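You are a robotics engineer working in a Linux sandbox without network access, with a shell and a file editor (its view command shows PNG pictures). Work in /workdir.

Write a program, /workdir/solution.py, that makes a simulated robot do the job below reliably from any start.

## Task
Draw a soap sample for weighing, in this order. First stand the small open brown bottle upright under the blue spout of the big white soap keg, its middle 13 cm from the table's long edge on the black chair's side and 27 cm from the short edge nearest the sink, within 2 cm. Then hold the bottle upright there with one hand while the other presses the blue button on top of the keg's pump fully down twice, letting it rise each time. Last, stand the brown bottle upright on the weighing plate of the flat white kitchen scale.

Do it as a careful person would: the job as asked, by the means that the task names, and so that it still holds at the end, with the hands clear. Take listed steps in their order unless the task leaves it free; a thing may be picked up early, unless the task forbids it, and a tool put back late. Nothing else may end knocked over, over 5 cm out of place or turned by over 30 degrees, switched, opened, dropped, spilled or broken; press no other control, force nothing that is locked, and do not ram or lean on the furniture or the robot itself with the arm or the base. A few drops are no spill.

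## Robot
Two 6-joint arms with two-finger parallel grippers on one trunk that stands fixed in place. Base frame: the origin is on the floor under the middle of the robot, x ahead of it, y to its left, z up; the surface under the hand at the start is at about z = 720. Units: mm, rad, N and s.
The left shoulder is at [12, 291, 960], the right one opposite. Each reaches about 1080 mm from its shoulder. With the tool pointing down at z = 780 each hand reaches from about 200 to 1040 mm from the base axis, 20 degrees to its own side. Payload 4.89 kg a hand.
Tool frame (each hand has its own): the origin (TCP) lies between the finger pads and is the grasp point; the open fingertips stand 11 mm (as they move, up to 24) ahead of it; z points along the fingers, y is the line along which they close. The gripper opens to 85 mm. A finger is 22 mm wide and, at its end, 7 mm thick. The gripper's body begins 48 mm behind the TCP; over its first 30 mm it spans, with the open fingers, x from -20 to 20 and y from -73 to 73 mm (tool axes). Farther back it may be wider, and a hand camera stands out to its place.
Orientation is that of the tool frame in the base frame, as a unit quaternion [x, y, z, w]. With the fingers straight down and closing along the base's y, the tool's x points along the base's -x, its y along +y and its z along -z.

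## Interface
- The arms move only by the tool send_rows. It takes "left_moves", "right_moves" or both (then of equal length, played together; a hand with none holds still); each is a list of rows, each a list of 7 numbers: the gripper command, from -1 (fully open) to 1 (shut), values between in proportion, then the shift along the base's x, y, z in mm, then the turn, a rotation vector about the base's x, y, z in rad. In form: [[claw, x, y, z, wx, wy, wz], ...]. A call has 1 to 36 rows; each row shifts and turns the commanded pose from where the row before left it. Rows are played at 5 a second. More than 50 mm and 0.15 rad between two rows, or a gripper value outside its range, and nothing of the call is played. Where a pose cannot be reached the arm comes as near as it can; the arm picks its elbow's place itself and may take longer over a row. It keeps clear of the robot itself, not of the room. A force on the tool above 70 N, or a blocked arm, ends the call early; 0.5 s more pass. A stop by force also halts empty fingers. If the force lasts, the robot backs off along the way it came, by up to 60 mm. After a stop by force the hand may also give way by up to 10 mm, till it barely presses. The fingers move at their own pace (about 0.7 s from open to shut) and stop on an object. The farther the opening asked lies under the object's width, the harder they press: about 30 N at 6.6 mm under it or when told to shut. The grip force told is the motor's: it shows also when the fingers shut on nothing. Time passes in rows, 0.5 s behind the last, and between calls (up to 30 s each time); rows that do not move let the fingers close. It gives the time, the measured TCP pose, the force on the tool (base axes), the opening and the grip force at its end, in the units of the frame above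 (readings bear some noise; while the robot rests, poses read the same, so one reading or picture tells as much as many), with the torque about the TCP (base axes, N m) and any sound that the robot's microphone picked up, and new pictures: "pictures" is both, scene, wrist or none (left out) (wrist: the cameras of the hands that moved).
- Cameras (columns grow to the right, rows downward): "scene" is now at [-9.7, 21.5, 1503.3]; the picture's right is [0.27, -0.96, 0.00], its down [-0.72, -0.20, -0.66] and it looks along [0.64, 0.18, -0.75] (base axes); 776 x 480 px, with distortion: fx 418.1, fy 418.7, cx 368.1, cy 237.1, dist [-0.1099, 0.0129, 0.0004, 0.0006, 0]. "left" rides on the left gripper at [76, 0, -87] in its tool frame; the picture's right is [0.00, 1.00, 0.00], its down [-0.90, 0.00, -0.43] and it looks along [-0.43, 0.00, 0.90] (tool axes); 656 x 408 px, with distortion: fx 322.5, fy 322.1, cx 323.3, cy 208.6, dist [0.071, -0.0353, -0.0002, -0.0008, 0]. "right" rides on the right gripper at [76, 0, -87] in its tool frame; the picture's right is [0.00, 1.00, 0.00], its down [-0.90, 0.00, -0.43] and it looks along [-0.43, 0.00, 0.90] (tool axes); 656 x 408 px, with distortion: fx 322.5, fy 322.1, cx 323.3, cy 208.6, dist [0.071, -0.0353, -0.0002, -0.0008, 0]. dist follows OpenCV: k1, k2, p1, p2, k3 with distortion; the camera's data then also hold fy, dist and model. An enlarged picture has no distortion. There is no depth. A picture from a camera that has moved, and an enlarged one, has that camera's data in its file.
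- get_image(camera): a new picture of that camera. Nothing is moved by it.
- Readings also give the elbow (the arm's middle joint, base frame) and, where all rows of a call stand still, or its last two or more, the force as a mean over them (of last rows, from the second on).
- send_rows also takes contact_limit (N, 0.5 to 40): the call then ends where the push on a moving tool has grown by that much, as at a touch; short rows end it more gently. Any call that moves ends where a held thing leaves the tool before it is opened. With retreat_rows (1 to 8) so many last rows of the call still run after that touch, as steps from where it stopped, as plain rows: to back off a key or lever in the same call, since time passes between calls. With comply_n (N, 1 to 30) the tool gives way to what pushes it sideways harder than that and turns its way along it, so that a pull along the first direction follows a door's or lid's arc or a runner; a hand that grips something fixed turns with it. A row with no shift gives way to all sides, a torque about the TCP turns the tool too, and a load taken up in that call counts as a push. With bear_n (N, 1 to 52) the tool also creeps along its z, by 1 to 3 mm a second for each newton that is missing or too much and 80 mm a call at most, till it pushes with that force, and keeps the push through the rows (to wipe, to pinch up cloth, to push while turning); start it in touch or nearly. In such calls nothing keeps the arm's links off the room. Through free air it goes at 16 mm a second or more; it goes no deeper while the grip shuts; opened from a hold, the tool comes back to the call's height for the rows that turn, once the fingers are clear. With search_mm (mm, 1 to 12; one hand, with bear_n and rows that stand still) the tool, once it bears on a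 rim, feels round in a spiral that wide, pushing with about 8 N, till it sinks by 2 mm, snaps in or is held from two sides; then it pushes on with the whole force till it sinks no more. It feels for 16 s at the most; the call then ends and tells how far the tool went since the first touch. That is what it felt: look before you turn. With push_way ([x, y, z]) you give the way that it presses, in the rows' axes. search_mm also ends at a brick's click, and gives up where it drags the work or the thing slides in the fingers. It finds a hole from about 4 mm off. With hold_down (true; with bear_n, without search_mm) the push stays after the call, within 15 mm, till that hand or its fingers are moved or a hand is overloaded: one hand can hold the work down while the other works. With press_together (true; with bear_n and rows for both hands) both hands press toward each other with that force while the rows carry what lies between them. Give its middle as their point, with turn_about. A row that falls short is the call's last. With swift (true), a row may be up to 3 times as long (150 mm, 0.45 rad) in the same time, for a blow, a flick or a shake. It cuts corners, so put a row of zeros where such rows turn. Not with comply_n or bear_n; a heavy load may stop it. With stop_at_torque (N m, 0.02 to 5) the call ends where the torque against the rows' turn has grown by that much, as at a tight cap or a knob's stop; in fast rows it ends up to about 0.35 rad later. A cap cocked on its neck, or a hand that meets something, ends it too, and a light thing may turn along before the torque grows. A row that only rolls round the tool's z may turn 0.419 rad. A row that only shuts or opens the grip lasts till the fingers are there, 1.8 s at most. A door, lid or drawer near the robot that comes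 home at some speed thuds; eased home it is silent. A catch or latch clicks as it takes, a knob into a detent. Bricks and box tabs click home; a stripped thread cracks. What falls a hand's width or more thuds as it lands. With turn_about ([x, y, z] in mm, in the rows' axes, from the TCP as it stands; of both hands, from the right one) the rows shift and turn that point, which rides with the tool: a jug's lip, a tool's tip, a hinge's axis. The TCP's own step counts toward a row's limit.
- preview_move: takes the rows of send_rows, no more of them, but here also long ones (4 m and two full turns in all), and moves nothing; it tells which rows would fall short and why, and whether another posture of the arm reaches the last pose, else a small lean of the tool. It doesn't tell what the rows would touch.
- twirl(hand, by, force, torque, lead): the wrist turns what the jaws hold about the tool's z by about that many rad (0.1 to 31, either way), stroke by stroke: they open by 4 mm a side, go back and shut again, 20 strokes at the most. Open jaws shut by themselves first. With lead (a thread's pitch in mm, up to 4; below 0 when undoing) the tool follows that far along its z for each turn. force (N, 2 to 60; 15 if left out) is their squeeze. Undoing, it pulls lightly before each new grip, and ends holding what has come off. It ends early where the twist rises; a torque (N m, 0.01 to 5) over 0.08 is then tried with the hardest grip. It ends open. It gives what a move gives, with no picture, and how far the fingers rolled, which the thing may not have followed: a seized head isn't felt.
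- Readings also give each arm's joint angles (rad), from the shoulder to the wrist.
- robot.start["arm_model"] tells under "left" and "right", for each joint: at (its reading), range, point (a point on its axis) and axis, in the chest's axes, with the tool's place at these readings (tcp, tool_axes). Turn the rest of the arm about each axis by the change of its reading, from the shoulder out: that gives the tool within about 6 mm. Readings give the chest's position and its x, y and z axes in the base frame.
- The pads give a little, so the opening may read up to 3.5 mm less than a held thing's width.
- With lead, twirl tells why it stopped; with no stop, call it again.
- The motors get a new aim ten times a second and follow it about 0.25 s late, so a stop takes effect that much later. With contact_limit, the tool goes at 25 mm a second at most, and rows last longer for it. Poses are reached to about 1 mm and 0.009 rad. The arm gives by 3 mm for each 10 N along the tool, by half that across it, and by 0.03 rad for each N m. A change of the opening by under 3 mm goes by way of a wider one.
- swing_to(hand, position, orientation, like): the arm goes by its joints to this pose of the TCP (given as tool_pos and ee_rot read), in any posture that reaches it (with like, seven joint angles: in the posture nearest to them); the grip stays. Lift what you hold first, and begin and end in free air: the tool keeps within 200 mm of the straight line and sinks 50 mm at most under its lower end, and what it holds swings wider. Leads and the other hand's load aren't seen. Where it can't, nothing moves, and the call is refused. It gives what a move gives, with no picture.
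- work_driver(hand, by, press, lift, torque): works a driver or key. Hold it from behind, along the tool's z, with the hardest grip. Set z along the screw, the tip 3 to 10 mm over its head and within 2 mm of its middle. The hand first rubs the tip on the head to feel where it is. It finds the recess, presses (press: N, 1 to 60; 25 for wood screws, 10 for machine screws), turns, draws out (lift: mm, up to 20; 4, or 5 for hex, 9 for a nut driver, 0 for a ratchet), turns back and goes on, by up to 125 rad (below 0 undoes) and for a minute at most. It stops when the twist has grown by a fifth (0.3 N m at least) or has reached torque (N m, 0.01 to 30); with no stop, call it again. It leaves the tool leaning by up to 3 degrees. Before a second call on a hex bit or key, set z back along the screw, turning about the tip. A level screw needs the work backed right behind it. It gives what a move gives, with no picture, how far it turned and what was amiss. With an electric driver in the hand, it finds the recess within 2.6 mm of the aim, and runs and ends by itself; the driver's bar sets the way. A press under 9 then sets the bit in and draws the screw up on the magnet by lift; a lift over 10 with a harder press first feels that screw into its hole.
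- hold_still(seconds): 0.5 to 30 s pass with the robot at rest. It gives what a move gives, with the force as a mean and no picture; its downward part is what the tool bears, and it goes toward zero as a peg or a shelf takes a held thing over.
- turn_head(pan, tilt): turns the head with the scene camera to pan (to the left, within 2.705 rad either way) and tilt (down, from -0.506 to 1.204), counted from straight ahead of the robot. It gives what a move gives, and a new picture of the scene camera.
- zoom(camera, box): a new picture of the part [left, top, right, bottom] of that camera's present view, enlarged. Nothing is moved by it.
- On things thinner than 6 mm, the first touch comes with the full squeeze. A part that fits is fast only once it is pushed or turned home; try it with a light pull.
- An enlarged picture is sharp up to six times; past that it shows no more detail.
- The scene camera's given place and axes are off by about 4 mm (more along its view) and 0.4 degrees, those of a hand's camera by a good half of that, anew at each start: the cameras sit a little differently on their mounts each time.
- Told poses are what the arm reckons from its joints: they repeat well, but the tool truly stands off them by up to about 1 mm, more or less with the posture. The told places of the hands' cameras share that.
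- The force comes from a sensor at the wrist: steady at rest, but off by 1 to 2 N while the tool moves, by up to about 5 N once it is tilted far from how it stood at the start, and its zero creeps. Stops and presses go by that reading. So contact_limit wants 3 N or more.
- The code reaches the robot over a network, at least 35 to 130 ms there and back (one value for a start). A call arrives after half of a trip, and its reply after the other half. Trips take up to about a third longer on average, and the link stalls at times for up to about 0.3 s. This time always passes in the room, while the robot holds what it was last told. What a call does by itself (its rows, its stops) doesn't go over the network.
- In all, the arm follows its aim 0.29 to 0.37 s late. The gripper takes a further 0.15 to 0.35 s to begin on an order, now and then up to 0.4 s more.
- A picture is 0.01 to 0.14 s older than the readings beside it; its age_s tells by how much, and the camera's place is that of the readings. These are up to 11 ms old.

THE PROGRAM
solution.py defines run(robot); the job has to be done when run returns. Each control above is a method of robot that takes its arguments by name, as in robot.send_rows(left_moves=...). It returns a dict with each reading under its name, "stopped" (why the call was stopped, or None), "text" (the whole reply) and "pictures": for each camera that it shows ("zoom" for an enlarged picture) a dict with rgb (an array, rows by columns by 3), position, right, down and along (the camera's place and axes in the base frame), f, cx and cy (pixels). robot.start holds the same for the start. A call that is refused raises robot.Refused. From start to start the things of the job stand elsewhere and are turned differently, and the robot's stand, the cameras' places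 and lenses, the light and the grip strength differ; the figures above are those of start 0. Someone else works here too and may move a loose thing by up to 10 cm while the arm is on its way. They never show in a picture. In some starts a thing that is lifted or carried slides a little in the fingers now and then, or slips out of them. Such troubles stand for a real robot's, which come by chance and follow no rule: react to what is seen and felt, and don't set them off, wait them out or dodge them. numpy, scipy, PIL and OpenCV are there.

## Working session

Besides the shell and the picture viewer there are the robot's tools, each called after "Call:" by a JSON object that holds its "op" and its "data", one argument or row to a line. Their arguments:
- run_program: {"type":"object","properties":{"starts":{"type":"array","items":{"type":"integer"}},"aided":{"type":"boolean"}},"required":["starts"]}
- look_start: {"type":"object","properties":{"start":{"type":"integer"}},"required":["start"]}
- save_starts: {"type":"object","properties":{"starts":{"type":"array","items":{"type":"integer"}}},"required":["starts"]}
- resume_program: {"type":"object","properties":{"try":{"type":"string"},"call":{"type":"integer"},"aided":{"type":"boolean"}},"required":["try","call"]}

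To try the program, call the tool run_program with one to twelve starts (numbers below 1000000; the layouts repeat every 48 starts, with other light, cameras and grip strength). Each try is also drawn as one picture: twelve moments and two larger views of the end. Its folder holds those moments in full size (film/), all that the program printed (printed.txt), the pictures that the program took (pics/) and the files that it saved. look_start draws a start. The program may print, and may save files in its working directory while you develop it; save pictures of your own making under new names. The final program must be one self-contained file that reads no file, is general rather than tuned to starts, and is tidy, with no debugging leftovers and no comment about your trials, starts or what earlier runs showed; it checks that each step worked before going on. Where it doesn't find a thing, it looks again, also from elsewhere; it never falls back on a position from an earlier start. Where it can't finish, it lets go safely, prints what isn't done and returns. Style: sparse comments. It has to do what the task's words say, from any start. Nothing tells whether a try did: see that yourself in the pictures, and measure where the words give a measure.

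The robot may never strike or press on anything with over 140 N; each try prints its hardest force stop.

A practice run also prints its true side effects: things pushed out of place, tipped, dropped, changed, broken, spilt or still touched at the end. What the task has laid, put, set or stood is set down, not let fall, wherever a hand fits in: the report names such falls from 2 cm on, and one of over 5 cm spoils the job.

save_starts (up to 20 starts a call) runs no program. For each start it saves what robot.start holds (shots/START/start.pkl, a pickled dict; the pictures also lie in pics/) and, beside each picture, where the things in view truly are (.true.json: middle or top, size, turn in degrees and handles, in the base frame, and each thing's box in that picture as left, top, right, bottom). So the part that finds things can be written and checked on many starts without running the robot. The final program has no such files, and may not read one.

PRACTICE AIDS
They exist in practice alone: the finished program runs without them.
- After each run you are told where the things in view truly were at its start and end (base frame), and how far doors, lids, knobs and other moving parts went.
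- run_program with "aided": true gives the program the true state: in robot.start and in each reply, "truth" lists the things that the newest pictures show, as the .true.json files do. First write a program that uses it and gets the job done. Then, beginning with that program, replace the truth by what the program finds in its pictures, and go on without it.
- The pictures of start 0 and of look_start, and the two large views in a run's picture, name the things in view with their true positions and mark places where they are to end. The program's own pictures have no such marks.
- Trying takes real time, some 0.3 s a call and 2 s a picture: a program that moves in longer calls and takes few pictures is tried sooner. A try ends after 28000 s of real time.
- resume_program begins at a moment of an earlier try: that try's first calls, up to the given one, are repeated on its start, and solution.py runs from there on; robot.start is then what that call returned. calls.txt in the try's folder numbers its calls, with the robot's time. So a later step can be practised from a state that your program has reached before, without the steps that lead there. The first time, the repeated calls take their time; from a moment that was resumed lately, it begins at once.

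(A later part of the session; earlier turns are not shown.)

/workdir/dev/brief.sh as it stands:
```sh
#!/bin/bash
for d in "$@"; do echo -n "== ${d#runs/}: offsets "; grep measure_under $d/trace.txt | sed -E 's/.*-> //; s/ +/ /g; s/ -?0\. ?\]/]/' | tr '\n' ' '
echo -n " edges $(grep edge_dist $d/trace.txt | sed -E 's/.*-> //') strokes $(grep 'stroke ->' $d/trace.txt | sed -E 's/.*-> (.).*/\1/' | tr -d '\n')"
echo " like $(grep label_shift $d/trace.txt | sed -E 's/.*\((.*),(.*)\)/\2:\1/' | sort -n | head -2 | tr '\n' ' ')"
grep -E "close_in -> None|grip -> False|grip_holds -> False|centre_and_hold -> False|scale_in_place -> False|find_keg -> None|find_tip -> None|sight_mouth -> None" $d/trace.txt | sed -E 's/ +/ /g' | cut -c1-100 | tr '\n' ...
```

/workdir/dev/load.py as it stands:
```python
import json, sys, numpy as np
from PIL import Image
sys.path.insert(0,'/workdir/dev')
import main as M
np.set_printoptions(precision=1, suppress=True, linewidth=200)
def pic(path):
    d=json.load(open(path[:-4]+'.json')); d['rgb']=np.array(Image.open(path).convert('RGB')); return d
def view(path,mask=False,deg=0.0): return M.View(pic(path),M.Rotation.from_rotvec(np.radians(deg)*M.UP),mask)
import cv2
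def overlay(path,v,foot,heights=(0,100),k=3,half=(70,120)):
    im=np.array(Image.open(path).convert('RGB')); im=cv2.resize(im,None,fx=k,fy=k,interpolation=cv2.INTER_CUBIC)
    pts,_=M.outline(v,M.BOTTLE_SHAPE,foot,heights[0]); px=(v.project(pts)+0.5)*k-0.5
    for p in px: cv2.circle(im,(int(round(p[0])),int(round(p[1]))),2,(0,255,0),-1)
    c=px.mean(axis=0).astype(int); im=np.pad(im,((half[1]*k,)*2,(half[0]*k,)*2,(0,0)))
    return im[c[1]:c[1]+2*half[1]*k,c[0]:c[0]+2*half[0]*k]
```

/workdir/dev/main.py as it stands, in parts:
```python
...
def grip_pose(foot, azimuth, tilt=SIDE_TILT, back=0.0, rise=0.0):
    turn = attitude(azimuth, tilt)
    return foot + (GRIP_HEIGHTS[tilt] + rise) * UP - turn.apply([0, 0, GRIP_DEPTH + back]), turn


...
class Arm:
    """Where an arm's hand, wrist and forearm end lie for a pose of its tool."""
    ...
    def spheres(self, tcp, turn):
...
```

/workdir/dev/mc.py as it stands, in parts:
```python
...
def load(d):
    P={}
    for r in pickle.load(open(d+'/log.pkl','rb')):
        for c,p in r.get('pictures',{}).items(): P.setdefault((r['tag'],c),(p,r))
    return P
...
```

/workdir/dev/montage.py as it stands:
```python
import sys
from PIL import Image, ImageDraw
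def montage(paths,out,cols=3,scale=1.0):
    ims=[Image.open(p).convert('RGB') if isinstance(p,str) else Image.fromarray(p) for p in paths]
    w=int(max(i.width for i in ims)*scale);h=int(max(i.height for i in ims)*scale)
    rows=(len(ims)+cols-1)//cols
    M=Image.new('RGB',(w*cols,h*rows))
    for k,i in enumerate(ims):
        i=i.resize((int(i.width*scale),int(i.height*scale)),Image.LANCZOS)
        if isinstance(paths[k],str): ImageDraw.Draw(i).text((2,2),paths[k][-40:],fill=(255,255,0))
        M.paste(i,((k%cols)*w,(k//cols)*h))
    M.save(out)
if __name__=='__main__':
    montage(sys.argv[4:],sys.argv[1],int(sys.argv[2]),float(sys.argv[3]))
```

View /workdir/dev/m1.png

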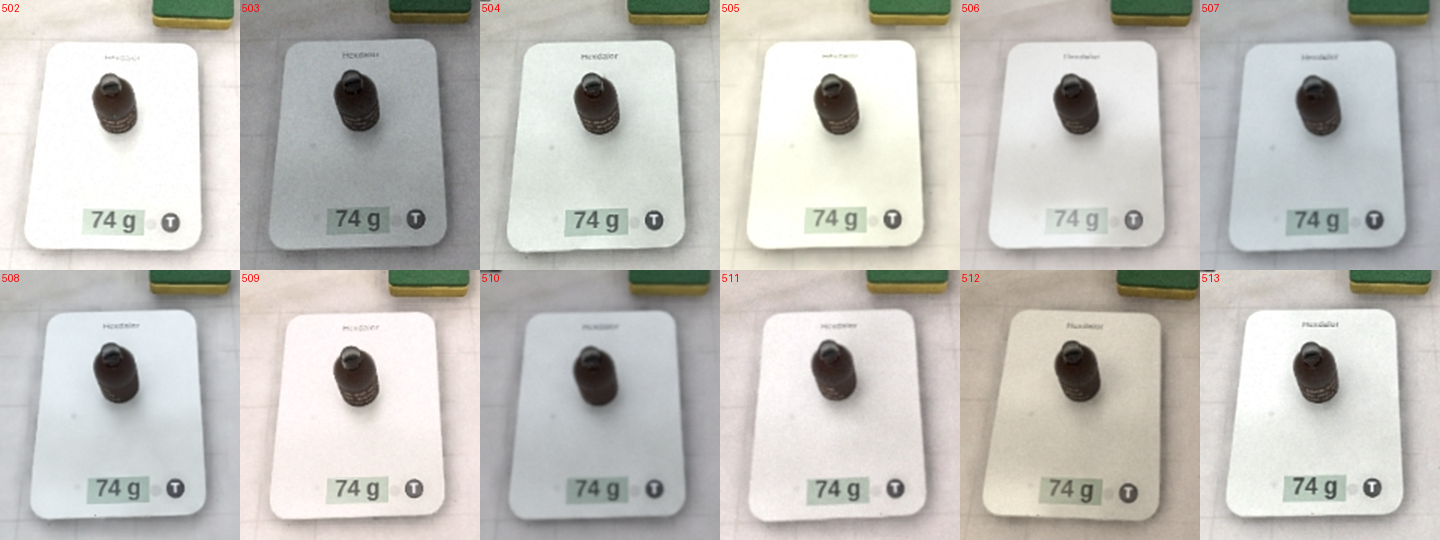

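Call:
{"op": "run_program", "data": {
  "starts": [514,515,516,517,490,492,500,520,526,519,497,499]
}}

```text
start 514: the program ran to its end; ended at 189 s after 141 calls; force stops 0; side effects: none; picture: runs/042_start514/film.png
truly, at the start (base frame, mm): brown bottle middle [582.0, -63.0, 770.0], turned -86.0 degrees; filling spot top [920.0, -60.0, 720.0], turned 180.0 degrees; soap pump middle [920.0, -210.0, 1040.0], slid to -0.0 (shut 0.0, open 40.0); kitchen scale pan top [723.0, 190.0, 738.0], turned -90.0 degrees; bottle cap middle [630.0, -180.0, 817.0], turned 180.0 degrees; bottle cap middle [630.0, -260.0, 817.0], turned 180.0 degrees; bottle cap middle [705.0, -250.0, 817.0], turned 180.0 degrees
truly, at the end (base frame, mm): brown bottle middle [725.0, 188.0, 788.0], turned -58.0 degrees; filling spot top [920.0, -60.0, 720.0], turned 180.0 degrees; soap pump middle [920.0, -210.0, 1040.0], slid to -0.0 (shut 0.0, open 40.0); kitchen scale pan top [723.0, 190.0, 738.0], turned -90.0 degrees; bottle cap middle [705.0, -250.0, 817.0], turned 180.0 degrees; bottle cap middle [630.0, -180.0, 817.0], turned 180.0 degrees; kitchen scale tare button middle [619.0, 135.0, 739.0], slid to -0.0 (shut 0.0, open 2.0); bottle cap middle [630.0, -260.0, 817.0], turned 180.0 degrees; soap keg middle [920.0, -177.0, 855.0], turned 180.0 degrees; kitchen scale middle [705.0, 190.0, 729.0], turned -90.0 degrees; small bottle middle [613.0, 360.0, 772.0], turned 60.0 degrees; small bottle middle [692.0, 363.0, 772.0], turned 100.0 degrees; small soap bottle middle [705.0, -250.0, 772.0], turned 180.0 degrees
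truly, parts that move: soap pump slides from 0 (shut) to 40 (open) mm: -0 at the start, -0 to 40 on the way, -0 at the end; kitchen scale tare button slides from 0 (shut) to 2 (open) mm: -0 at the start, -0 to -0 on the way, -0 at the end
The sample is drawn and stands on the scale.

start 515: the program ran to its end; ended at 199 s after 151 calls; force stops 0; side effects: none; picture: runs/042_start515/film.png
truly, at the start (base frame, mm): brown bottle middle [719.0, -60.0, 770.0], turned -150.0 degrees; filling spot top [920.0, -10.0, 720.0], turned 180.0 degrees; soap pump middle [920.0, -160.0, 1040.0], slid to -0.0 (shut 0.0, open 40.0); kitchen scale pan top [723.0, 240.0, 738.0], turned -90.0 degrees
truly, at the end (base frame, mm): brown bottle middle [722.0, 241.0, 788.0], turned -127.0 degrees; filling spot top [920.0, -10.0, 720.0], turned 180.0 degrees; soap pump middle [920.0, -160.0, 1040.0], slid to -0.0 (shut 0.0, open 40.0); kitchen scale pan top [723.0, 240.0, 738.0], turned -90.0 degrees; bottle cap middle [705.0, -200.0, 817.0], turned 180.0 degrees; bottle cap middle [630.0, -130.0, 817.0], turned 180.0 degrees; kitchen scale tare button middle [619.0, 185.0, 739.0], slid to -0.0 (shut 0.0, open 2.0); bottle cap middle [630.0, -210.0, 817.0], turned 180.0 degrees; kitchen scale middle [705.0, 240.0, 729.0], turned -90.0 degrees; soap keg middle [920.0, -127.0, 855.0], turned 180.0 degrees; small bottle middle [613.0, 410.0, 772.0], turned 60.0 degrees; small bottle middle [692.0, 413.0, 772.0], turned 100.0 degrees; small soap bottle middle [705.0, -200.0, 772.0], turned 180.0 degrees
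truly, parts that move: soap pump slides from 0 (shut) to 40 (open) mm: -0 at the start, -0 to 40 on the way, -0 at the end; kitchen scale tare button slides from 0 (shut) to 2 (open) mm: -0 at the start, -0 to -0 on the way, -0 at the end
The sample is drawn and stands on the scale.

start 516: the program ran to its end; ended at 195 s after 142 calls; force stops 0; side effects: none; picture: runs/042_start516/film.png
truly, at the start (base frame, mm): brown bottle middle [691.0, 41.0, 770.0], turned 29.0 degrees; filling spot top [920.0, -10.0, 720.0], turned 180.0 degrees; soap pump middle [920.0, -160.0, 1040.0], slid to -0.0 (shut 0.0, open 40.0); kitchen scale pan top [723.0, 240.0, 738.0], turned -90.0 degrees
truly, at the end (base frame, mm): brown bottle middle [720.0, 242.0, 788.0], turned 46.0 degrees; filling spot top [920.0, -10.0, 720.0], turned 180.0 degrees; soap pump middle [920.0, -160.0, 1040.0], slid to -0.0 (shut 0.0, open 40.0); kitchen scale pan top [723.0, 240.0, 738.0], turned -90.0 degrees; bottle cap middle [705.0, -200.0, 817.0], turned 180.0 degrees; bottle cap middle [630.0, -130.0, 817.0], turned 180.0 degrees; kitchen scale tare button middle [619.0, 185.0, 739.0], slid to -0.0 (shut 0.0, open 2.0); bottle cap middle [630.0, -210.0, 817.0], turned 180.0 degrees; soap keg middle [920.0, -127.0, 855.0], turned 180.0 degrees; kitchen scale middle [705.0, 240.0, 729.0], turned -90.0 degrees; small bottle middle [613.0, 410.0, 772.0], turned 60.0 degrees; small bottle middle [692.0, 413.0, 772.0], turned 100.0 degrees; small soap bottle middle [705.0, -200.0, 772.0], turned 180.0 degrees
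truly, parts that move: soap pump slides from 0 (shut) to 40 (open) mm: -0 at the start, -0 to 40 on the way, -0 at the end; kitchen scale tare button slides from 0 (shut) to 2 (open) mm: -0 at the start, -0 to -0 on the way, -0 at the end
The sample is drawn and stands on the scale.

start 517: the program ran to its end; ended at 181 s after 142 calls; force stops 0; side effects: none; picture: runs/042_start517/film.png
truly, at the start (base frame, mm): brown bottle middle [576.0, -51.0, 770.0], turned 156.0 degrees; filling spot top [870.0, -10.0, 720.0], turned 180.0 degrees; soap pump middle [870.0, -160.0, 1040.0], slid to -0.0 (shut 0.0, open 40.0); kitchen scale pan top [673.0, 240.0, 738.0], turned -90.0 degrees
truly, at the end (base frame, mm): brown bottle middle [673.0, 241.0, 788.0], turned -168.0 degrees; filling spot top [870.0, -10.0, 720.0], turned 180.0 degrees; soap pump middle [870.0, -160.0, 1040.0], slid to -0.0 (shut 0.0, open 40.0); kitchen scale pan top [673.0, 240.0, 738.0], turned -90.0 degrees; bottle cap middle [655.0, -200.0, 817.0], turned 180.0 degrees; bottle cap middle [580.0, -130.0, 817.0], turned 180.0 degrees; kitchen scale tare button middle [569.0, 185.0, 739.0], slid to -0.0 (shut 0.0, open 2.0); bottle cap middle [580.0, -210.0, 817.0], turned 180.0 degrees; soap keg middle [870.0, -127.0, 855.0], turned 180.0 degrees; kitchen scale middle [655.0, 240.0, 729.0], turned -90.0 degrees; small bottle middle [563.0, 410.0, 772.0], turned 60.0 degrees; small bottle middle [642.0, 413.0, 772.0], turned 100.0 degrees; small soap bottle middle [655.0, -200.0, 772.0], turned 180.0 degrees
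truly, parts that move: soap pump slides from 0 (shut) to 40 (open) mm: -0 at the start, -0 to 40 on the way, -0 at the end; kitchen scale tare button slides from 0 (shut) to 2 (open) mm: -0 at the start, -0 to -0 on the way, -0 at the end
The sample is drawn and stands on the scale.

start 490: the program ran to its end; ended at 188 s after 147 calls; force stops 0; side effects: none; picture: runs/042_start490/film.png
truly, at the start (base frame, mm): brown bottle middle [439.0, -90.0, 770.0], turned -103.0 degrees; filling spot top [820.0, 40.0, 720.0], turned -180.0 degrees; soap pump middle [820.0, -110.0, 1040.0], slid to -0.0 (shut 0.0, open 40.0); kitchen scale pan top [623.0, 290.0, 738.0], turned -90.0 degrees
truly, at the end (base frame, mm): brown bottle middle [624.0, 285.0, 788.0], turned -63.0 degrees; filling spot top [820.0, 40.0, 720.0], turned -180.0 degrees; soap pump middle [820.0, -110.0, 1040.0], slid to -0.0 (shut 0.0, open 40.0); kitchen scale pan top [623.0, 290.0, 738.0], turned -90.0 degrees; bottle cap middle [605.0, -150.0, 817.0], turned -180.0 degrees; kitchen scale tare button middle [519.0, 235.0, 739.0], slid to -0.0 (shut 0.0, open 2.0); bottle cap middle [530.0, -80.0, 817.0], turned -180.0 degrees; bottle cap middle [530.0, -160.0, 817.0], turned -180.0 degrees; soap keg middle [820.0, -77.0, 855.0], turned -180.0 degrees; kitchen scale middle [605.0, 290.0, 729.0], turned -90.0 degrees; small bottle middle [512.0, 460.0, 772.0], turned 60.0 degrees; small bottle middle [592.0, 463.0, 772.0], turned 100.0 degrees; small soap bottle middle [605.0, -150.0, 772.0], turned -180.0 degrees
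truly, parts that move: soap pump slides from 0 (shut) to 40 (open) mm: -0 at the start, -0 to 40 on the way, -0 at the end; kitchen scale tare button slides from 0 (shut) to 2 (open) mm: -0 at the start, -0 to -0 on the way, -0 at the end
The sample is drawn and stands on the scale.

start 492: the program ran to its end; ended at 211 s after 163 calls; force stops 0; side effects: none; picture: runs/042_start492/film.png
truly, at the start (base frame, mm): brown bottle middle [495.0, -30.0, 770.0], turned -27.0 degrees; filling spot top [820.0, -10.0, 720.0], turned -180.0 degrees; soap pump middle [820.0, -160.0, 1040.0], slid to -0.0 (shut 0.0, open 40.0); kitchen scale pan top [623.0, 240.0, 738.0], turned -90.0 degrees
truly, at the end (base frame, mm): brown bottle middle [620.0, 237.0, 788.0], turned 12.0 degrees; filling spot top [820.0, -10.0, 720.0], turned -180.0 degrees; soap pump middle [820.0, -160.0, 1040.0], slid to -0.0 (shut 0.0, open 40.0); kitchen scale pan top [623.0, 240.0, 738.0], turned -90.0 degrees; bottle cap middle [605.0, -200.0, 817.0], turned -180.0 degrees; bottle cap middle [530.0, -130.0, 817.0], turned -180.0 degrees; kitchen scale tare button middle [519.0, 185.0, 739.0], slid to -0.0 (shut 0.0, open 2.0); bottle cap middle [530.0, -210.0, 817.0], turned -180.0 degrees; soap keg middle [820.0, -127.0, 855.0], turned -180.0 degrees; kitchen scale middle [605.0, 240.0, 729.0], turned -90.0 degrees; small bottle middle [512.0, 410.0, 772.0], turned 60.0 degrees; small bottle middle [592.0, 413.0, 772.0], turned 100.0 degrees; small soap bottle middle [605.0, -200.0, 772.0], turned -180.0 degrees
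truly, parts that move: soap pump slides from 0 (shut) to 40 (open) mm: -0 at the start, -0 to 40 on the way, -0 at the end; kitchen scale tare button slides from 0 (shut) to 2 (open) mm: -0 at the start, -0 to -0 on the way, -0 at the end
The sample is drawn and stands on the scale.

start 500: the program ran to its end; ended at 188 s after 147 calls; force stops 0; side effects: none; picture: runs/042_start500/film.png
truly, at the start (base frame, mm): brown bottle middle [533.0, -107.0, 770.0], turned -97.0 degrees; filling spot top [920.0, -10.0, 720.0], turned -180.0 degrees; soap pump middle [920.0, -160.0, 1040.0], slid to -0.0 (shut 0.0, open 40.0); kitchen scale pan top [723.0, 240.0, 738.0], turned -90.0 degrees
truly, at the end (base frame, mm): brown bottle middle [725.0, 237.0, 788.0], turned -65.0 degrees; filling spot top [920.0, -10.0, 720.0], turned -180.0 degrees; soap pump middle [920.0, -160.0, 1040.0], slid to -0.0 (shut 0.0, open 40.0); kitchen scale pan top [723.0, 240.0, 738.0], turned -90.0 degrees; bottle cap middle [705.0, -200.0, 817.0], turned -180.0 degrees; bottle cap middle [630.0, -130.0, 817.0], turned -180.0 degrees; kitchen scale tare button middle [619.0, 185.0, 739.0], slid to -0.0 (shut 0.0, open 2.0); bottle cap middle [630.0, -210.0, 817.0], turned -180.0 degrees; soap keg middle [920.0, -127.0, 855.0], turned -180.0 degrees; kitchen scale middle [705.0, 240.0, 729.0], turned -90.0 degrees; small bottle middle [612.0, 410.0, 772.0], turned 60.0 degrees; small bottle middle [692.0, 413.0, 772.0], turned 100.0 degrees; small soap bottle middle [705.0, -200.0, 772.0], turned -180.0 degrees
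truly, parts that move: soap pump slides from 0 (shut) to 40 (open) mm: -0 at the start, -0 to 40 on the way, -0 at the end; kitchen scale tare button slides from 0 (shut) to 2 (open) mm: -0 at the start, -0 to -0 on the way, -0 at the end
The sample is drawn and stands on the scale.

start 520: the program ran to its end; ended at 237 s after 180 calls; force stops 0; side effects: none; picture: runs/042_start520/film.png
truly, at the start (base frame, mm): brown bottle middle [638.0, -112.0, 770.0], turned -170.0 degrees; filling spot top [870.0, -60.0, 720.0], turned 180.0 degrees; soap pump middle [870.0, -210.0, 1040.0], slid to -0.0 (shut 0.0, open 40.0); kitchen scale pan top [673.0, 190.0, 738.0], turned -90.0 degrees
truly, at the end (base frame, mm): brown bottle middle [675.0, 187.0, 788.0], turned -110.0 degrees; filling spot top [870.0, -60.0, 720.0], turned 180.0 degrees; soap pump middle [870.0, -210.0, 1040.0], slid to -0.0 (shut 0.0, open 40.0); kitchen scale pan top [673.0, 190.0, 738.0], turned -90.0 degrees; bottle cap middle [655.0, -250.0, 817.0], turned 180.0 degrees; bottle cap middle [580.0, -180.0, 817.0], turned 180.0 degrees; kitchen scale tare button middle [569.0, 135.0, 739.0], slid to -0.0 (shut 0.0, open 2.0); bottle cap middle [580.0, -260.0, 817.0], turned 180.0 degrees; soap keg middle [870.0, -177.0, 855.0], turned 180.0 degrees; kitchen scale middle [655.0, 190.0, 729.0], turned -90.0 degrees; small bottle middle [563.0, 360.0, 772.0], turned 60.0 degrees; small bottle middle [642.0, 363.0, 772.0], turned 100.0 degrees; small soap bottle middle [655.0, -250.0, 772.0], turned 180.0 degrees
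truly, parts that move: soap pump slides from 0 (shut) to 40 (open) mm: -0 at the start, -0 to 40 on the way, -0 at the end; kitchen scale tare button slides from 0 (shut) to 2 (open) mm: -0 at the start, -0 to -0 on the way, -0 at the end
The sample is drawn and stands on the scale.

start 526: the program ran to its end; ended at 204 s after 149 calls; force stops 0; side effects: none; picture: runs/042_start526/film.png
truly, at the start (base frame, mm): brown bottle middle [516.0, -162.0, 770.0], turned 17.0 degrees; filling spot top [870.0, -10.0, 720.0], turned 180.0 degrees; soap pump middle [870.0, -160.0, 1040.0], slid to -0.0 (shut 0.0, open 40.0); kitchen scale pan top [673.0, 240.0, 738.0], turned -90.0 degrees
truly, at the end (base frame, mm): brown bottle middle [671.0, 243.0, 788.0], turned -1.0 degrees; filling spot top [870.0, -10.0, 720.0], turned 180.0 degrees; soap pump middle [870.0, -160.0, 1040.0], slid to -0.0 (shut 0.0, open 40.0); kitchen scale pan top [673.0, 240.0, 738.0], turned -90.0 degrees; bottle cap middle [655.0, -200.0, 817.0], turned 180.0 degrees; bottle cap middle [580.0, -130.0, 817.0], turned 180.0 degrees; kitchen scale tare button middle [569.0, 185.0, 739.0], slid to -0.0 (shut 0.0, open 2.0); bottle cap middle [580.0, -210.0, 817.0], turned 180.0 degrees; soap keg middle [870.0, -127.0, 855.0], turned 180.0 degrees; kitchen scale middle [655.0, 240.0, 729.0], turned -90.0 degrees; small bottle middle [563.0, 410.0, 772.0], turned 60.0 degrees; small bottle middle [642.0, 413.0, 772.0], turned 100.0 degrees; small soap bottle middle [655.0, -200.0, 772.0], turned 180.0 degrees
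truly, parts that move: soap pump slides from 0 (shut) to 40 (open) mm: -0 at the start, -0 to 40 on the way, -0 at the end; kitchen scale tare button slides from 0 (shut) to 2 (open) mm: -0 at the start, -0 to -0 on the way, -0 at the end
The sample is drawn and stands on the scale.

start 519: the program ran to its end; ended at 446 s after 242 calls; force stops 0; side effects: none; picture: runs/042_start519/film.png
truly, at the start (base frame, mm): brown bottle middle [680.0, -532.0, 770.0], turned -88.0 degrees; filling spot top [608.0, -552.0, 720.0], turned 135.0 degrees; soap pump middle [502.0, -658.0, 1040.0], slid to -0.0 (shut 0.0, open 40.0); kitchen scale pan top [646.0, -235.0, 738.0], turned -135.0 degrees
truly, at the end (base frame, mm): brown bottle middle [645.0, -232.0, 788.0], turned -39.0 degrees; filling spot top [608.0, -552.0, 720.0], turned 135.0 degrees; soap pump middle [514.0, -669.0, 1040.0], slid to -0.0 (shut 0.0, open 40.0); kitchen scale pan top [646.0, -235.0, 738.0], turned -135.0 degrees; kitchen scale tare button middle [533.0, -201.0, 739.0], slid to -0.0 (shut 0.0, open 2.0); kitchen scale middle [633.0, -223.0, 729.0], turned -135.0 degrees; small bottle middle [688.0, -37.0, 772.0], turned 15.0 degrees; small bottle middle [746.0, -91.0, 772.0], turned 55.0 degrees
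truly, parts that move: soap pump slides from 0 (shut) to 40 (open) mm: -0 at the start, -0 to 40 on the way, -0 at the end; kitchen scale tare button slides from 0 (shut) to 2 (open) mm: -0 at the start, -0 to -0 on the way, -0 at the end
The sample is drawn and stands on the scale.

start 497: the program ran to its end; ended at 264 s after 204 calls; force stops 0; side effects: bottle tipped; bottle tipped; bottle was pushed out of place; bottle was pushed out of place; picture: runs/042_start497/film.png
truly, at the start (base frame, mm): brown bottle middle [472.0, 80.0, 770.0], turned -39.0 degrees; filling spot top [870.0, -10.0, 720.0], turned 180.0 degrees; soap pump middle [870.0, -160.0, 1040.0], slid to -0.0 (shut 0.0, open 40.0); kitchen scale pan top [673.0, 240.0, 738.0], turned -90.0 degrees
truly, at the end (base frame, mm): brown bottle middle [678.0, 241.0, 788.0], turned -5.0 degrees; filling spot top [870.0, -10.0, 720.0], turned 180.0 degrees; soap pump middle [870.0, -160.0, 1040.0], slid to -0.0 (shut 0.0, open 40.0); kitchen scale pan top [673.0, 240.0, 738.0], turned -90.0 degrees; bottle cap middle [655.0, -200.0, 817.0], turned 180.0 degrees; bottle cap middle [580.0, -130.0, 817.0], turned 180.0 degrees; kitchen scale tare button middle [569.0, 185.0, 739.0], slid to -0.0 (shut 0.0, open 2.0); bottle cap middle [580.0, -210.0, 817.0], turned 180.0 degrees; kitchen scale middle [655.0, 240.0, 729.0], turned -90.0 degrees; soap keg middle [870.0, -127.0, 855.0], turned 180.0 degrees; small bottle middle [642.0, 413.0, 772.0], turned 100.0 degrees; small soap bottle middle [655.0, -200.0, 772.0], turned 180.0 degrees
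truly, parts that move: soap pump slides from 0 (shut) to 40 (open) mm: -0 at the start, -0 to 40 on the way, -0 at the end; kitchen scale tare button slides from 0 (shut) to 2 (open) mm: -0 at the start, -0 to -0 on the way, -0 at the end
The sample is drawn and stands on the scale.

start 499: the program ran to its end; ended at 182 s after 139 calls; force stops 0; side effects: none; picture: runs/042_start499/film.png
truly, at the start (base frame, mm): brown bottle middle [517.0, 37.0, 770.0], turned -56.0 degrees; filling spot top [920.0, -10.0, 720.0], turned 180.0 degrees; soap pump middle [920.0, -160.0, 1040.0], slid to -0.0 (shut 0.0, open 40.0); kitchen scale pan top [723.0, 240.0, 738.0], turned -90.0 degrees
truly, at the end (base frame, mm): brown bottle middle [723.0, 237.0, 788.0], turned -31.0 degrees; filling spot top [920.0, -10.0, 720.0], turned 180.0 degrees; soap pump middle [920.0, -160.0, 1040.0], slid to -0.0 (shut 0.0, open 40.0); kitchen scale pan top [723.0, 240.0, 738.0], turned -90.0 degrees; bottle cap middle [705.0, -200.0, 817.0], turned 180.0 degrees; bottle cap middle [630.0, -130.0, 817.0], turned 180.0 degrees; kitchen scale tare button middle [619.0, 185.0, 739.0], slid to -0.0 (shut 0.0, open 2.0); bottle cap middle [630.0, -210.0, 817.0], turned 180.0 degrees; soap keg middle [920.0, -127.0, 855.0], turned 180.0 degrees; kitchen scale middle [705.0, 240.0, 729.0], turned -90.0 degrees; small bottle middle [613.0, 410.0, 772.0], turned 60.0 degrees; small bottle middle [692.0, 413.0, 772.0], turned 100.0 degrees; small soap bottle middle [705.0, -200.0, 772.0], turned 180.0 degrees
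truly, parts that move: soap pump slides from 0 (shut) to 40 (open) mm: -0 at the start, -0 to 40 on the way, -0 at the end; kitchen scale tare button slides from 0 (shut) to 2 (open) mm: -0 at the start, -0 to -0 on the way, -0 at the end
The sample is drawn and stands on the scale.
```

View /workdir/runs/042_start497/film.png

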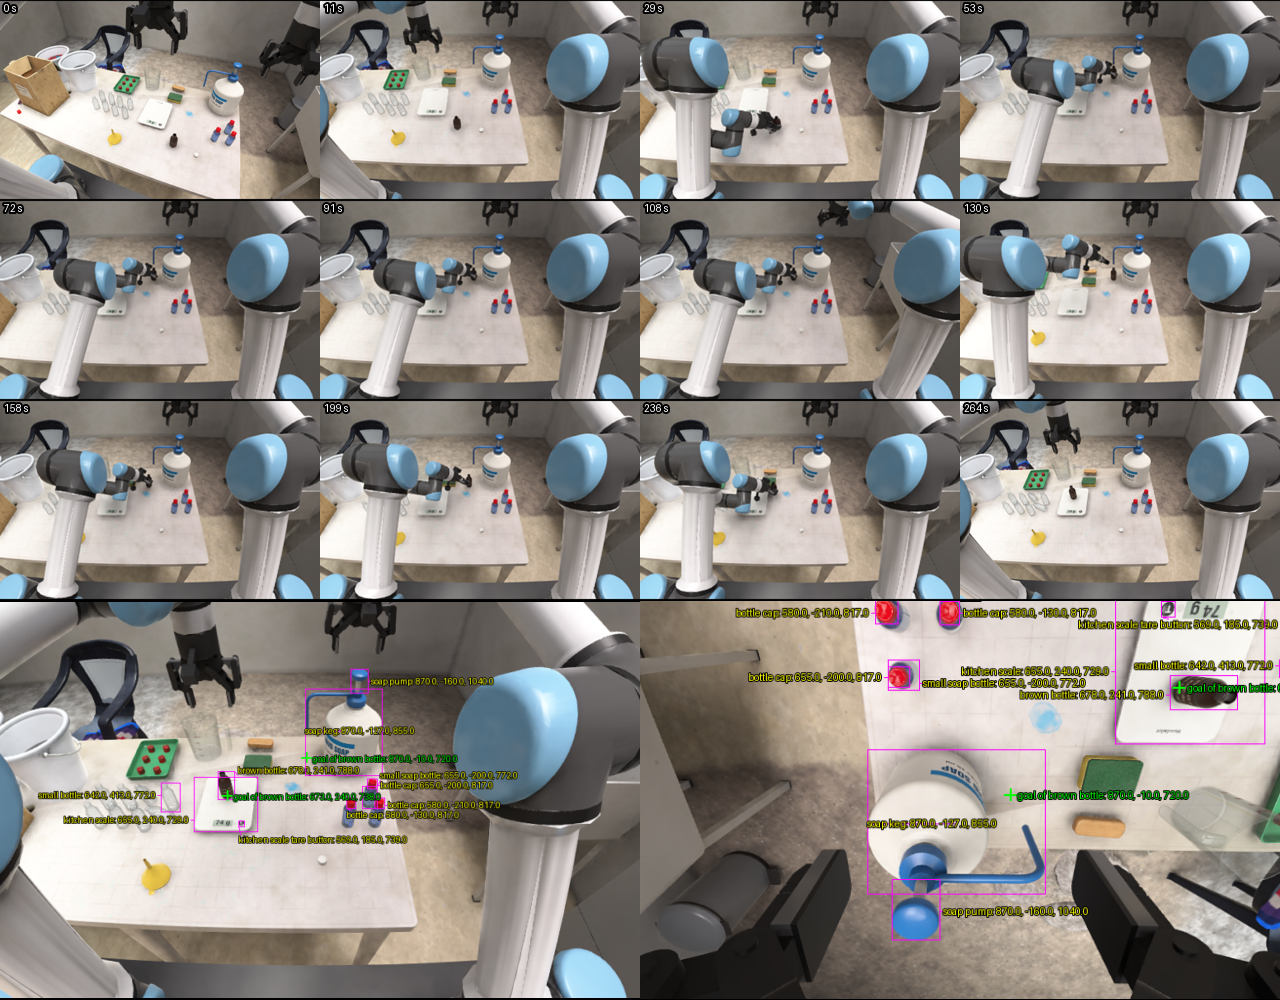

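```bash
cd /workdir; bash dev/brief.sh runs/042_start*;  grep -vE "find_bottle|spot_bottle|carry_leg|grip_holds -> True" runs/042_start497/trace.txt | sed -n 10,80p | cut -c1-190
```

```text
== 042_start490: offsets [ 8.9 -6.] [-0.5 -0.4]  edges [118. 278.] strokes TT like 0.93:0.00 0.93:0.00 
== 042_start492: offsets [-5. 3.7] [ 0.4 -0.3]  edges [126. 270.] strokes TT like 0.87:5.38 0.93:0.00 
     170.3 grip_holds -> False;
== 042_start497: offsets [-1. -1.6] [ 0.9 -0.3]  edges [122. 270.] strokes TT like 0.42:3.68 0.42:4.86 
     158.4 grip_holds -> False;181.7 grip_holds -> False;213.5 grip_holds -> False;
== 042_start499: offsets [ 0.4 -0.3]  edges [126. 274.] strokes TT like 0.94:0.00 0.95:0.00 
== 042_start500: offsets [ 3.4 -1.6] [ 0.7 0.]  edges [130. 270.] strokes TT like 0.96:0.00 0.97:0.00 
== 042_start514: offsets [-3. 0.] [ 0. -0.7]  edges [134. 268.] strokes TT like 0.95:0.00 0.95:0.00 
== 042_start515: offsets [-3.9 2.9] [-0.8 -0.6]  edges [132. 266.] strokes TT like 0.57:16.04 0.96:0.00 
     139.7 grip_holds -> False;
== 042_start516: offsets [-2.5 -0.] [-0.1 -0.2]  edges [130. 266.] strokes TT like 0.90:0.00 0.90:0.00 
== 042_start517: offsets [ 1.2 -3.6] [-0.3 0.2]  edges [122. 268.] strokes TT like 0.97:0.00 0.97:0.00 
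== 042_start519: offsets [-1.6 4.8] [-3.6 3.9] [-3.7 4.1] [ 1.1 0.2]  edges [126. 268.] strokes TT like 0.95:0.00 0.96:0.00 
     4.8 find_keg -> None;187.3 sight_mouth -> None;215.7 sight_mouth -> None;225.8 sight_mouth -> None;
== 042_start520: offsets [-2.6 1.6] [ 0.2 -0.3]  edges [128. 272.] strokes TT like 0.42:3.64 0.77:0.91 
     164.7 grip_holds -> False;197.5 grip_holds -> False;
== 042_start526: offsets [-0.7 -2.1] [ 0.8 0.]  edges [128. 266.] strokes TT like 0.96:0.00 0.96:0.00 
9.5  refine_keg -> None keg([ 866.1 -158.8 1046. ],[866.1  -8.8 855. ]) scale([652.5 240.  738. ],0.02) footNone
10.8    play -> True R[ 696.4 -118.6 1200.2] w85.1 g0.0 F[-0.1, -0.2, -0.1] L[ 580.7  190.1 1140.3] w85.1 g0.2 F[0.1, 0.1, 0.2] 
12.0    play -> True R[ 696.4 -118.6 1200.3] w85.1 g0.1 F[-0.1, -0.2, 0.1] L[ 580.8  191.1 1140.2] w85.1 g0.1 F[0.0, 0.0, 0.0] 
12.0   look_down -> (V[ 620 -119 1288],V[ 505  192 1227])
12.0   find_scale -> ([657.5 242.5 738. ],0.00)
12.0  survey -> (V[ 620 -119 1288],V[ 505  192 1227]) keg([ 866.1 -158.8 1046. ],[866.1  -8.8 855. ]) scale([657.5 242.5 738. ],0.00) foot[472.6  82.4 720. ]
12.0  edge_distances -> [122. 270.]
12.0    grip_azimuth -> -1.05
12.0    grip_azimuth -> -0.92
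17.3     play -> True L[425.7 163.1 938.8] w74.2 g0.0 F[0.1, 1.4, -0.1] 
17.3    close_in -> [470.9  81.5 720. ]
19.2     play -> True L[425.  163.1 857.9] w74.2 g0.0 F[-0.1, 1.0, -0.1] 
19.2    close_in -> [470.2  81.6 720. ]
23.4     play -> True L[449.6 119.2 809. ] w74.2 g0.1 F[-0.1, 1.3, 0.1] 
23.4    close_in -> [469.1  83.5 720. ]
27.1     play -> True L[468.4  84.7 766.9] w74.2 g0.0 F[-0.1, 1.1, 0.1] 
29.1     play -> True L[468.2  84.7 766.9] w39.3 g38.7 F[-0.1, 1.3, 0.0] 
29.1    grip -> True
29.1   pick_up -> None
29.1   route -> (([470.   82.6 737. ],-1.05),([505.7  87.2 737. ],-0.79),([548.6  87.2 737. ],-0.79),([591.6  87.2 737. ],-0.79),([634.1  84.5 737. ],-0.79),([673.2  67.5 737. ],-0.79),([709
29.1      find_scale -> ([650.  242.5 738. ],0.00)
29.1     scale_in_place -> True
31.2     play -> True L[469.4  83.9 783.7] w39.3 g39.1 F[-0.1, 0.7, -0.7] 
31.2      label_shift -> (0.00,0.94)
31.2      find_scale -> ([650.  242.5 738. ],0.00)
31.2     scale_in_place -> True
33.5     play -> True L[504.3  87.9 783.2] w39.3 g39.1 F[-0.2, 1.3, -0.4] 
33.5      label_shift -> (0.00,0.93)
33.5      find_scale -> ([650.  242.5 738. ],0.00)
33.5     scale_in_place -> True
35.9     play -> True L[547.7  88.6 783.8] w39.3 g38.8 F[-0.2, 1.0, -0.2] 
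35.9      label_shift -> (0.00,0.94)
35.9      find_scale -> ([650.  242.5 738. ],-0.02)
35.9     scale_in_place -> True
38.4     play -> True L[590.6  88.3 783.1] w39.3 g39.1 F[-0.4, 1.3, -0.7] 
38.4      label_shift -> (0.00,0.94)
38.4      find_scale -> None
38.4     scale_in_place -> True
40.8     play -> True L[632.6  85.5 783.5] w39.3 g39.1 F[-0.4, 1.5, -0.8] 
40.8      label_shift -> (0.00,0.94)
40.8      find_scale -> None
40.8     scale_in_place -> True
43.3     play -> True L[672.7  67.5 784.2] w39.3 g39.4 F[-0.4, 2.0, -0.6] 
43.3      label_shift -> (0.00,0.94)
43.3      find_scale -> None
43.3     scale_in_place -> True
45.8     play -> True L[707.7  44.8 782.6] w39.3 g39.0 F[-0.3, 1.6, -0.3] 
45.8      label_shift -> (0.00,0.95)
47.6     play -> True L[745.   24.2 784. ] w39.3 g39.2 F[0.0, 1.6, -0.5] 
47.6      label_shift -> (0.00,0.94)
49.4     play -> True L[782.8   2.8 783.2] w39.3 g38.9 F[-0.1, 1.4, -0.5] 
49.4      label_shift -> (0.00,0.94)
51.2     play -> True L[823.2  -7.5 783.7] w39.3 g38.7 F[-0.7, 1.4, -0.5] 
51.2      label_shift -> (0.00,0.94)
53.0     play -> True L[865.   -7.7 783.4] w39.3 g39.1 F[-0.4, 1.3, -0.5] 
53.0      label_shift -> (0.00,0.94)
53.0   carry -> True
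56.4    play -> False L[865.   -7.9 766.7] w39.3 g38.3 F[-0.2, 1.7, 1.0] stopped in row 13 (left hand): the force on the tool changed by as much as was asked; the 
56.4   set_down -> None keg([ 866.1 -158.8 1046. ],[866.1  -8.8 855. ]) scale([657.5 242.5 738. ],0.00) foot[866.1  -8.8 720. ]
58.1    play -> True L[865.   -7.9 766.7] w74.9 g0.1 F[-0.5, 1.8, 0.4] 
60.4    play -> True L[796.2  54.3 858.6] w74.9 g0.1 F[0.1, 1.6, -0.2] 
60.4   let_go -> None
60.4  bring -> None
60.4    press_pose -> ([ 864.6 -159.3 1081.4],R18/28)
60.4   present_keg -> None
61.6      play -> True R[ 696.3 -118.5 1200.3] w85.1 g0.1 F[0.4, 0.1, 0.2] 
61.6     spout_views -> (V[711 132 866],V[ 620 -119 1288],V[  -7    0 1503])
61.6     sight_mouth -> [865.9  -9.  822.5]
61.6     find_tip -> [866.7  -8.  858. ]
61.6     sight_mouth -> [866.5  -9.8 814. ]
61.6     find_tip -> [866.   -8.7 856.1]
```

```bash
cd /workdir; grep -E "play|grip_azimuth|route|grip_holds -> False|set_down" runs/042_start497/trace.txt | awk '$1>205' | cut -c1-330; ls runs/042_start497/film; ls runs/042_start497/pics | grep png | tr '\n' ' '
```

```text
206.1     play -> True L[798.   23.6 783.4] w38.3 g38.6 F[0.0, 1.1, -0.8] 
208.6     play -> True L[766.   52.1 783.7] w38.3 g38.2 F[-0.1, 1.4, -1.1] 
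211.0     play -> True L[738.3  84.3 783.5] w38.3 g38.9 F[0.5, 1.6, -1.1] 
213.5     play -> True L[722.6 119.9 783.9] w38.9 g38.6 F[0.1, 1.6, -0.3] 
213.5     grip_holds -> False
214.7    play -> False L[722.6 119.8 783.9] w38.9 g38.4 F[0.3, 1.7, 0.9] stopped in row 3 (left hand): the force on the tool changed by as much as was asked; the c
215.9    play -> False L[722.5 119.9 783.9] w38.9 g38.7 F[0.3, 1.5, 1.0] stopped in row 3 (left hand): the force on the tool changed by as much as was asked; the c
215.9   set_down -> None keg([ 866.1 -158.8 1046. ],[866.2  -8.5 857.5]) scale([657.5 242.5 738. ],0.00) foot[723.7 119.2 720. ]
217.4    play -> True L[722.5 119.9 783.9] w75.2 g0.1 F[0.4, 1.9, 0.0] 
219.6    play -> True L[642.4 165.4 858.2] w75.2 g0.2 F[0.3, 1.7, -0.2] 
221.1    play -> True L[642.8 166.3 938.6] w75.2 g0.1 F[-0.4, 1.6, -0.3] 
221.1    grip_azimuth -> -0.79
221.1    grip_azimuth -> -0.65
222.8     play -> True L[658.1 185.9 937.9] w75.2 g0.1 F[0.3, 1.6, -0.2] 
225.0     play -> True L[659.9 183.  858.2] w75.2 g0.1 F[0.0, 1.9, 0.2] 
229.7     play -> True L[696.1 149.3 809.6] w75.2 g0.1 F[-0.2, 1.5, -0.1] 
233.8     play -> True L[726.5 119.4 766.1] w75.2 g0.1 F[0.0, 1.8, -0.2] 
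236.2     play -> True L[726.4 119.4 766.3] w39.9 g38.1 F[-0.2, 1.1, 0.2] 
236.2   grip_azimuth -> -0.52
236.2   route -> (([726.8 117.9 737. ],-0.79),([726.5 118.9 737. ],-0.79),([726.5 118.9 755. ],-0.79),([723.5 149.4 755. ],-0.79),([721.2 184.9 755. ],-0.73),([700.5 213.  755. ],-0.53),([675.5 242.5 755. ],-0.52))
238.3     play -> True L[725.3 118.5 782.9] w39.9 g38.1 F[0.5, 1.8, -0.8] 
240.0     play -> True L[725.4 120.6 783.4] w39.9 g38.4 F[0.3, 1.6, -0.8] 
242.0     play -> True L[725.8 119.5 801.4] w39.9 g38.0 F[-0.2, 1.8, -1.3] 
244.2     play -> True L[722.6 150.3 802. ] w39.9 g37.8 F[0.0, 0.7, -0.8] 
246.4     play -> True L[720.  185.8 801.4] w39.9 g37.9 F[-0.1, 1.5, -1.0] 
248.8     play -> True L[699.8 213.4 802. ] w39.6 g37.4 F[-0.4, 1.1, -0.6] 
251.2     play -> True L[673.7 243.7 800.7] w39.6 g38.1 F[0.0, 1.4, -0.6] 
254.7    play -> False L[674.4 243.4 783.9] w39.6 g37.4 F[0.3, 1.1, 1.1] stopped in row 14 (left hand): the force on the tool changed by as much as was asked; the 
254.7   set_down -> None keg([ 866.1 -158.8 1046. ],[866.2  -8.5 857.5]) scale([657.5 242.5 738. ],0.00) foot[675.6 242.7 738. ]
256.2    play -> True L[674.3 243.4 783.9] w74.2 g0.1 F[-0.2, 1.6, 0.2] 
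258.6    play -> True L[594.  290.1 876.3] w74.2 g0.0 F[-0.2, 1.6, -0.7] 
260.1   play -> True L[594.6 289.1 956.2] w74.2 g0.1 F[-0.3, 1.8, -0.3] 
262.8    play -> True R[ 695.6 -118.4 1199.7] w85.1 g0.2 F[-0.4, 0.2, 0.5] L[ 585.8  192.9 1140. ] w74.2 g0.1 F[0.2, 0.3, 0.0] 
264.0    play -> True R[ 696.7 -118.5 1199.9] w85.1 g0.0 F[0.0, -0.1, 0.3] L[ 585.9  192.9 1139.9] w74.2 g0.0 F[-0.1, 0.2, -0.3] 
00_0s.png
01_11s.png
02_29s.png
03_53s.png
04_72s.png
05_91s.png
06_108s.png
07_130s.png
08_158s.png
09_199s.png
10_236s.png
11_264s.png
000_left.png 000_right.png 000_scene.png 002_scene.png 003_scene.png 006_right.png 009_right.png 011_left.png 014_left.png 016_left.png 019_left.png 023_left.png 024_right.png 026_left.png 027_right.png 029_left.png 030_right.png 033_left.png 034_right.png 036_left.png 037_right.png 039_left.png 040_right.png 043_left.png 044_right.png 046_left.png 049_left.png 051_left.png 053_left.png 056_left.png 062_left.png 063_right.png 064_zoom.png 065_zoom.png 068_left.png 072_left.png 074_left.png 076_left.png 082_left.png 083_right.png 084_zoom.png 085_zoom.png 088_left.png 092_left.png 093_zoom.png 094_left.png 096_right.png 104_left.png 107_right.png 116_right.png 123_right.png 125_left.png 128_left.png 130_left.png 132_left.png 136_left.png 138_left.png 140_left.png 143_left.png 151_left.png 153_left.png 155_left.png 159_left.png 161_left.png 169_left.png 171_left.png 174_left.png 177_left.png 179_left.png 180_right.png 182_left.png 183_right.png 186_left.png 187_right.png 189_left.png 197_left.png 199_left.png 201_left.png 205_left.png 206_right.png 208_left.png 209_right.png 211_left.png 212_right.png 214_left.png 215_right.png 217_left.png 218_right.png 220_left.png 221_right.png 224_left.png 225_right.png 227_left.png 234_right.png 236_left.png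 
```

```bash
cd /workdir; d=runs/042_start497; python3 dev/montage.py dev/m1.png 2 1.0 $d/pics/011_left.png $d/pics/125_left.png $d/pics/236_left.png $d/pics/003_scene.png
```

```text
(no output)
```

View /workdir/dev/m1.png

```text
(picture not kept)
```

```bash
cd /workdir; python3 - <<'E'
import json,glob
names={}
for f in glob.glob('shots/*/pics/*.true.json')+glob.glob('shots/*/*.true.json'):
    d=json.load(open(f))
    things=d if isinstance(d,list) else d.get('things',d)
    for t in things:
        names.setdefault(t.get('name'),(f,t))
for k,(f,t) in names.items(): print(k,f,{a:b for a,b in t.items() if a not in('name','box')})
E
cat runs/042_start497/pics/217_left.json; sed -n 1,3p runs/042_start497/calls.txt; grep -i -E "sound|thud|clatter" -r runs/042_start497/*.txt | head
```

```text
brown bottle shots/3/pics/000_scene.true.json {'centre': [671.0, -96.0, 770.0], 'size': [40.0, 40.0, 100.0], 'yaw': -161.0, 'tilt': 0, 'foot_top_z': [720.0, 820.0]}
filling spot shots/3/pics/000_scene.true.json {'top': [820.0, -10.0, 720.0], 'size': [60.0, 60.0], 'yaw': -180.0}
soap pump shots/3/pics/000_scene.true.json {'centre': [820.0, -160.0, 1040.0], 'handles': [[820.0, -160.0, 1055.0]], 'moves': 'slides', 'axis': [0.0, 0.0, -1.0], 'now': -0.0, 'shut_open': [0.0, 40.0]}
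kitchen scale pan shots/3/pics/000_scene.true.json {'top': [623.0, 240.0, 738.0], 'size': [146.0, 140.0], 'yaw': -90.0}
bottle cap shots/118/pics/000_scene.true.json {'centre': [318.0, -502.0, 817.0], 'size': [26.0, 26.0, 20.0], 'yaw': 135.0, 'tilt': 0, 'foot_top_z': [807.0, 827.0]}
{"position": [640.8, 232.0, 809.2], "right": [0.706, 0.7082, -0.0003], "down": [0.2363, -0.2352, 0.9427], "along": [0.6676, -0.6657, -0.3334], "f": 322.5, "cx": 323.3, "cy": 208.6, "fy": 322.1, "dist": [0.071, -0.0353, -0.0002, -0.0008, 0], "model": "radial", "age_s": 0.115}1 2.3 s send_rows
2 3.6 s turn_head
3 4.8 s turn_head
```

```bash
cd /workdir; python3 - <<'E'
import sys,pickle; sys.path.insert(0,'dev')
from load import *
st=pickle.load(open('/workdir/shots/22/start.pkl','rb'))
arm=M.Arm(st['arm_model']['left'],st['chest position'],M.Rotation.identity())
print(vars(arm))
for foot,az in [((726.8,117.9,720),-.79),((726.5,118.9,755),-.79),((723.5,149.4,755),-.79),((721.2,184.9,755),-.73),((700.5,213,755),-.53),((675.5,242.5,755),-.52),((675.5,242.5,738),-.52),((673,67,737),-.79),((634,84,737),-.79),((591,87,737),-.79),((548,87,737),-.79),((505,87,737),-.79),((470,82,720),-1.05)]:
    tcp,turn=M.grip_pose(np.array(foot,float),az)
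    sp=list(arm.spheres(tcp,turn))[-5:]
    print(foot,az,[ (c-[0,0,720]).round().astype(int).tolist() for c,r in sp])
E
```

```text
{'shoulder': array([ 60. , 419.9, 959.9]), 'tool_length': np.float64(242.03826000000004), 'link': np.float64(100.00278525274229), 'offset': np.float64(-133.99217510683476), 'length': np.float64(817.0015180991137)}
(726.8, 117.9, 720) -0.79 [[558, 244, 181], [526, 247, 157], [504, 249, 140], [531, 314, 157], [537, 381, 157]]
(726.5, 118.9, 755) -0.79 [[557, 245, 216], [526, 248, 192], [503, 250, 175], [531, 315, 192], [536, 381, 192]]
(723.5, 149.4, 755) -0.79 [[553, 273, 217], [521, 274, 194], [498, 275, 178], [523, 341, 194], [524, 408, 194]]
(721.2, 184.9, 755) -0.73 [[544, 299, 217], [512, 298, 194], [489, 297, 177], [510, 365, 194], [508, 432, 194]]
(700.5, 213, 755) -0.53 [[506, 299, 214], [475, 298, 188], [454, 297, 170], [473, 365, 188], [471, 432, 188]]
(675.5, 242.5, 755) -0.52 [[480, 324, 215], [449, 321, 189], [427, 319, 171], [443, 388, 189], [436, 455, 189]]
(675.5, 242.5, 738) -0.52 [[480, 324, 198], [449, 321, 172], [427, 319, 154], [443, 388, 172], [436, 455, 172]]
(673, 67, 737) -0.79 [[506, 198, 196], [476, 204, 171], [455, 208, 153], [488, 270, 171], [501, 336, 171]]
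(634, 84, 737) -0.79 [[467, 214, 197], [436, 220, 171], [415, 223, 154], [447, 286, 171], [459, 352, 171]]
(591, 87, 737) -0.79 [[424, 218, 197], [393, 223, 171], [372, 227, 153], [405, 289, 171], [417, 355, 171]]
(548, 87, 737) -0.79 [[381, 219, 196], [351, 225, 171], [330, 229, 153], [364, 290, 171], [377, 356, 171]]
(505, 87, 737) -0.79 [[339, 220, 196], [309, 226, 170], [288, 231, 152], [324, 292, 170], [338, 357, 170]]
(470, 82, 720) -1.05 [[334, 240, 186], [301, 245, 164], [277, 249, 149], [311, 311, 164], [322, 377, 164]]
```

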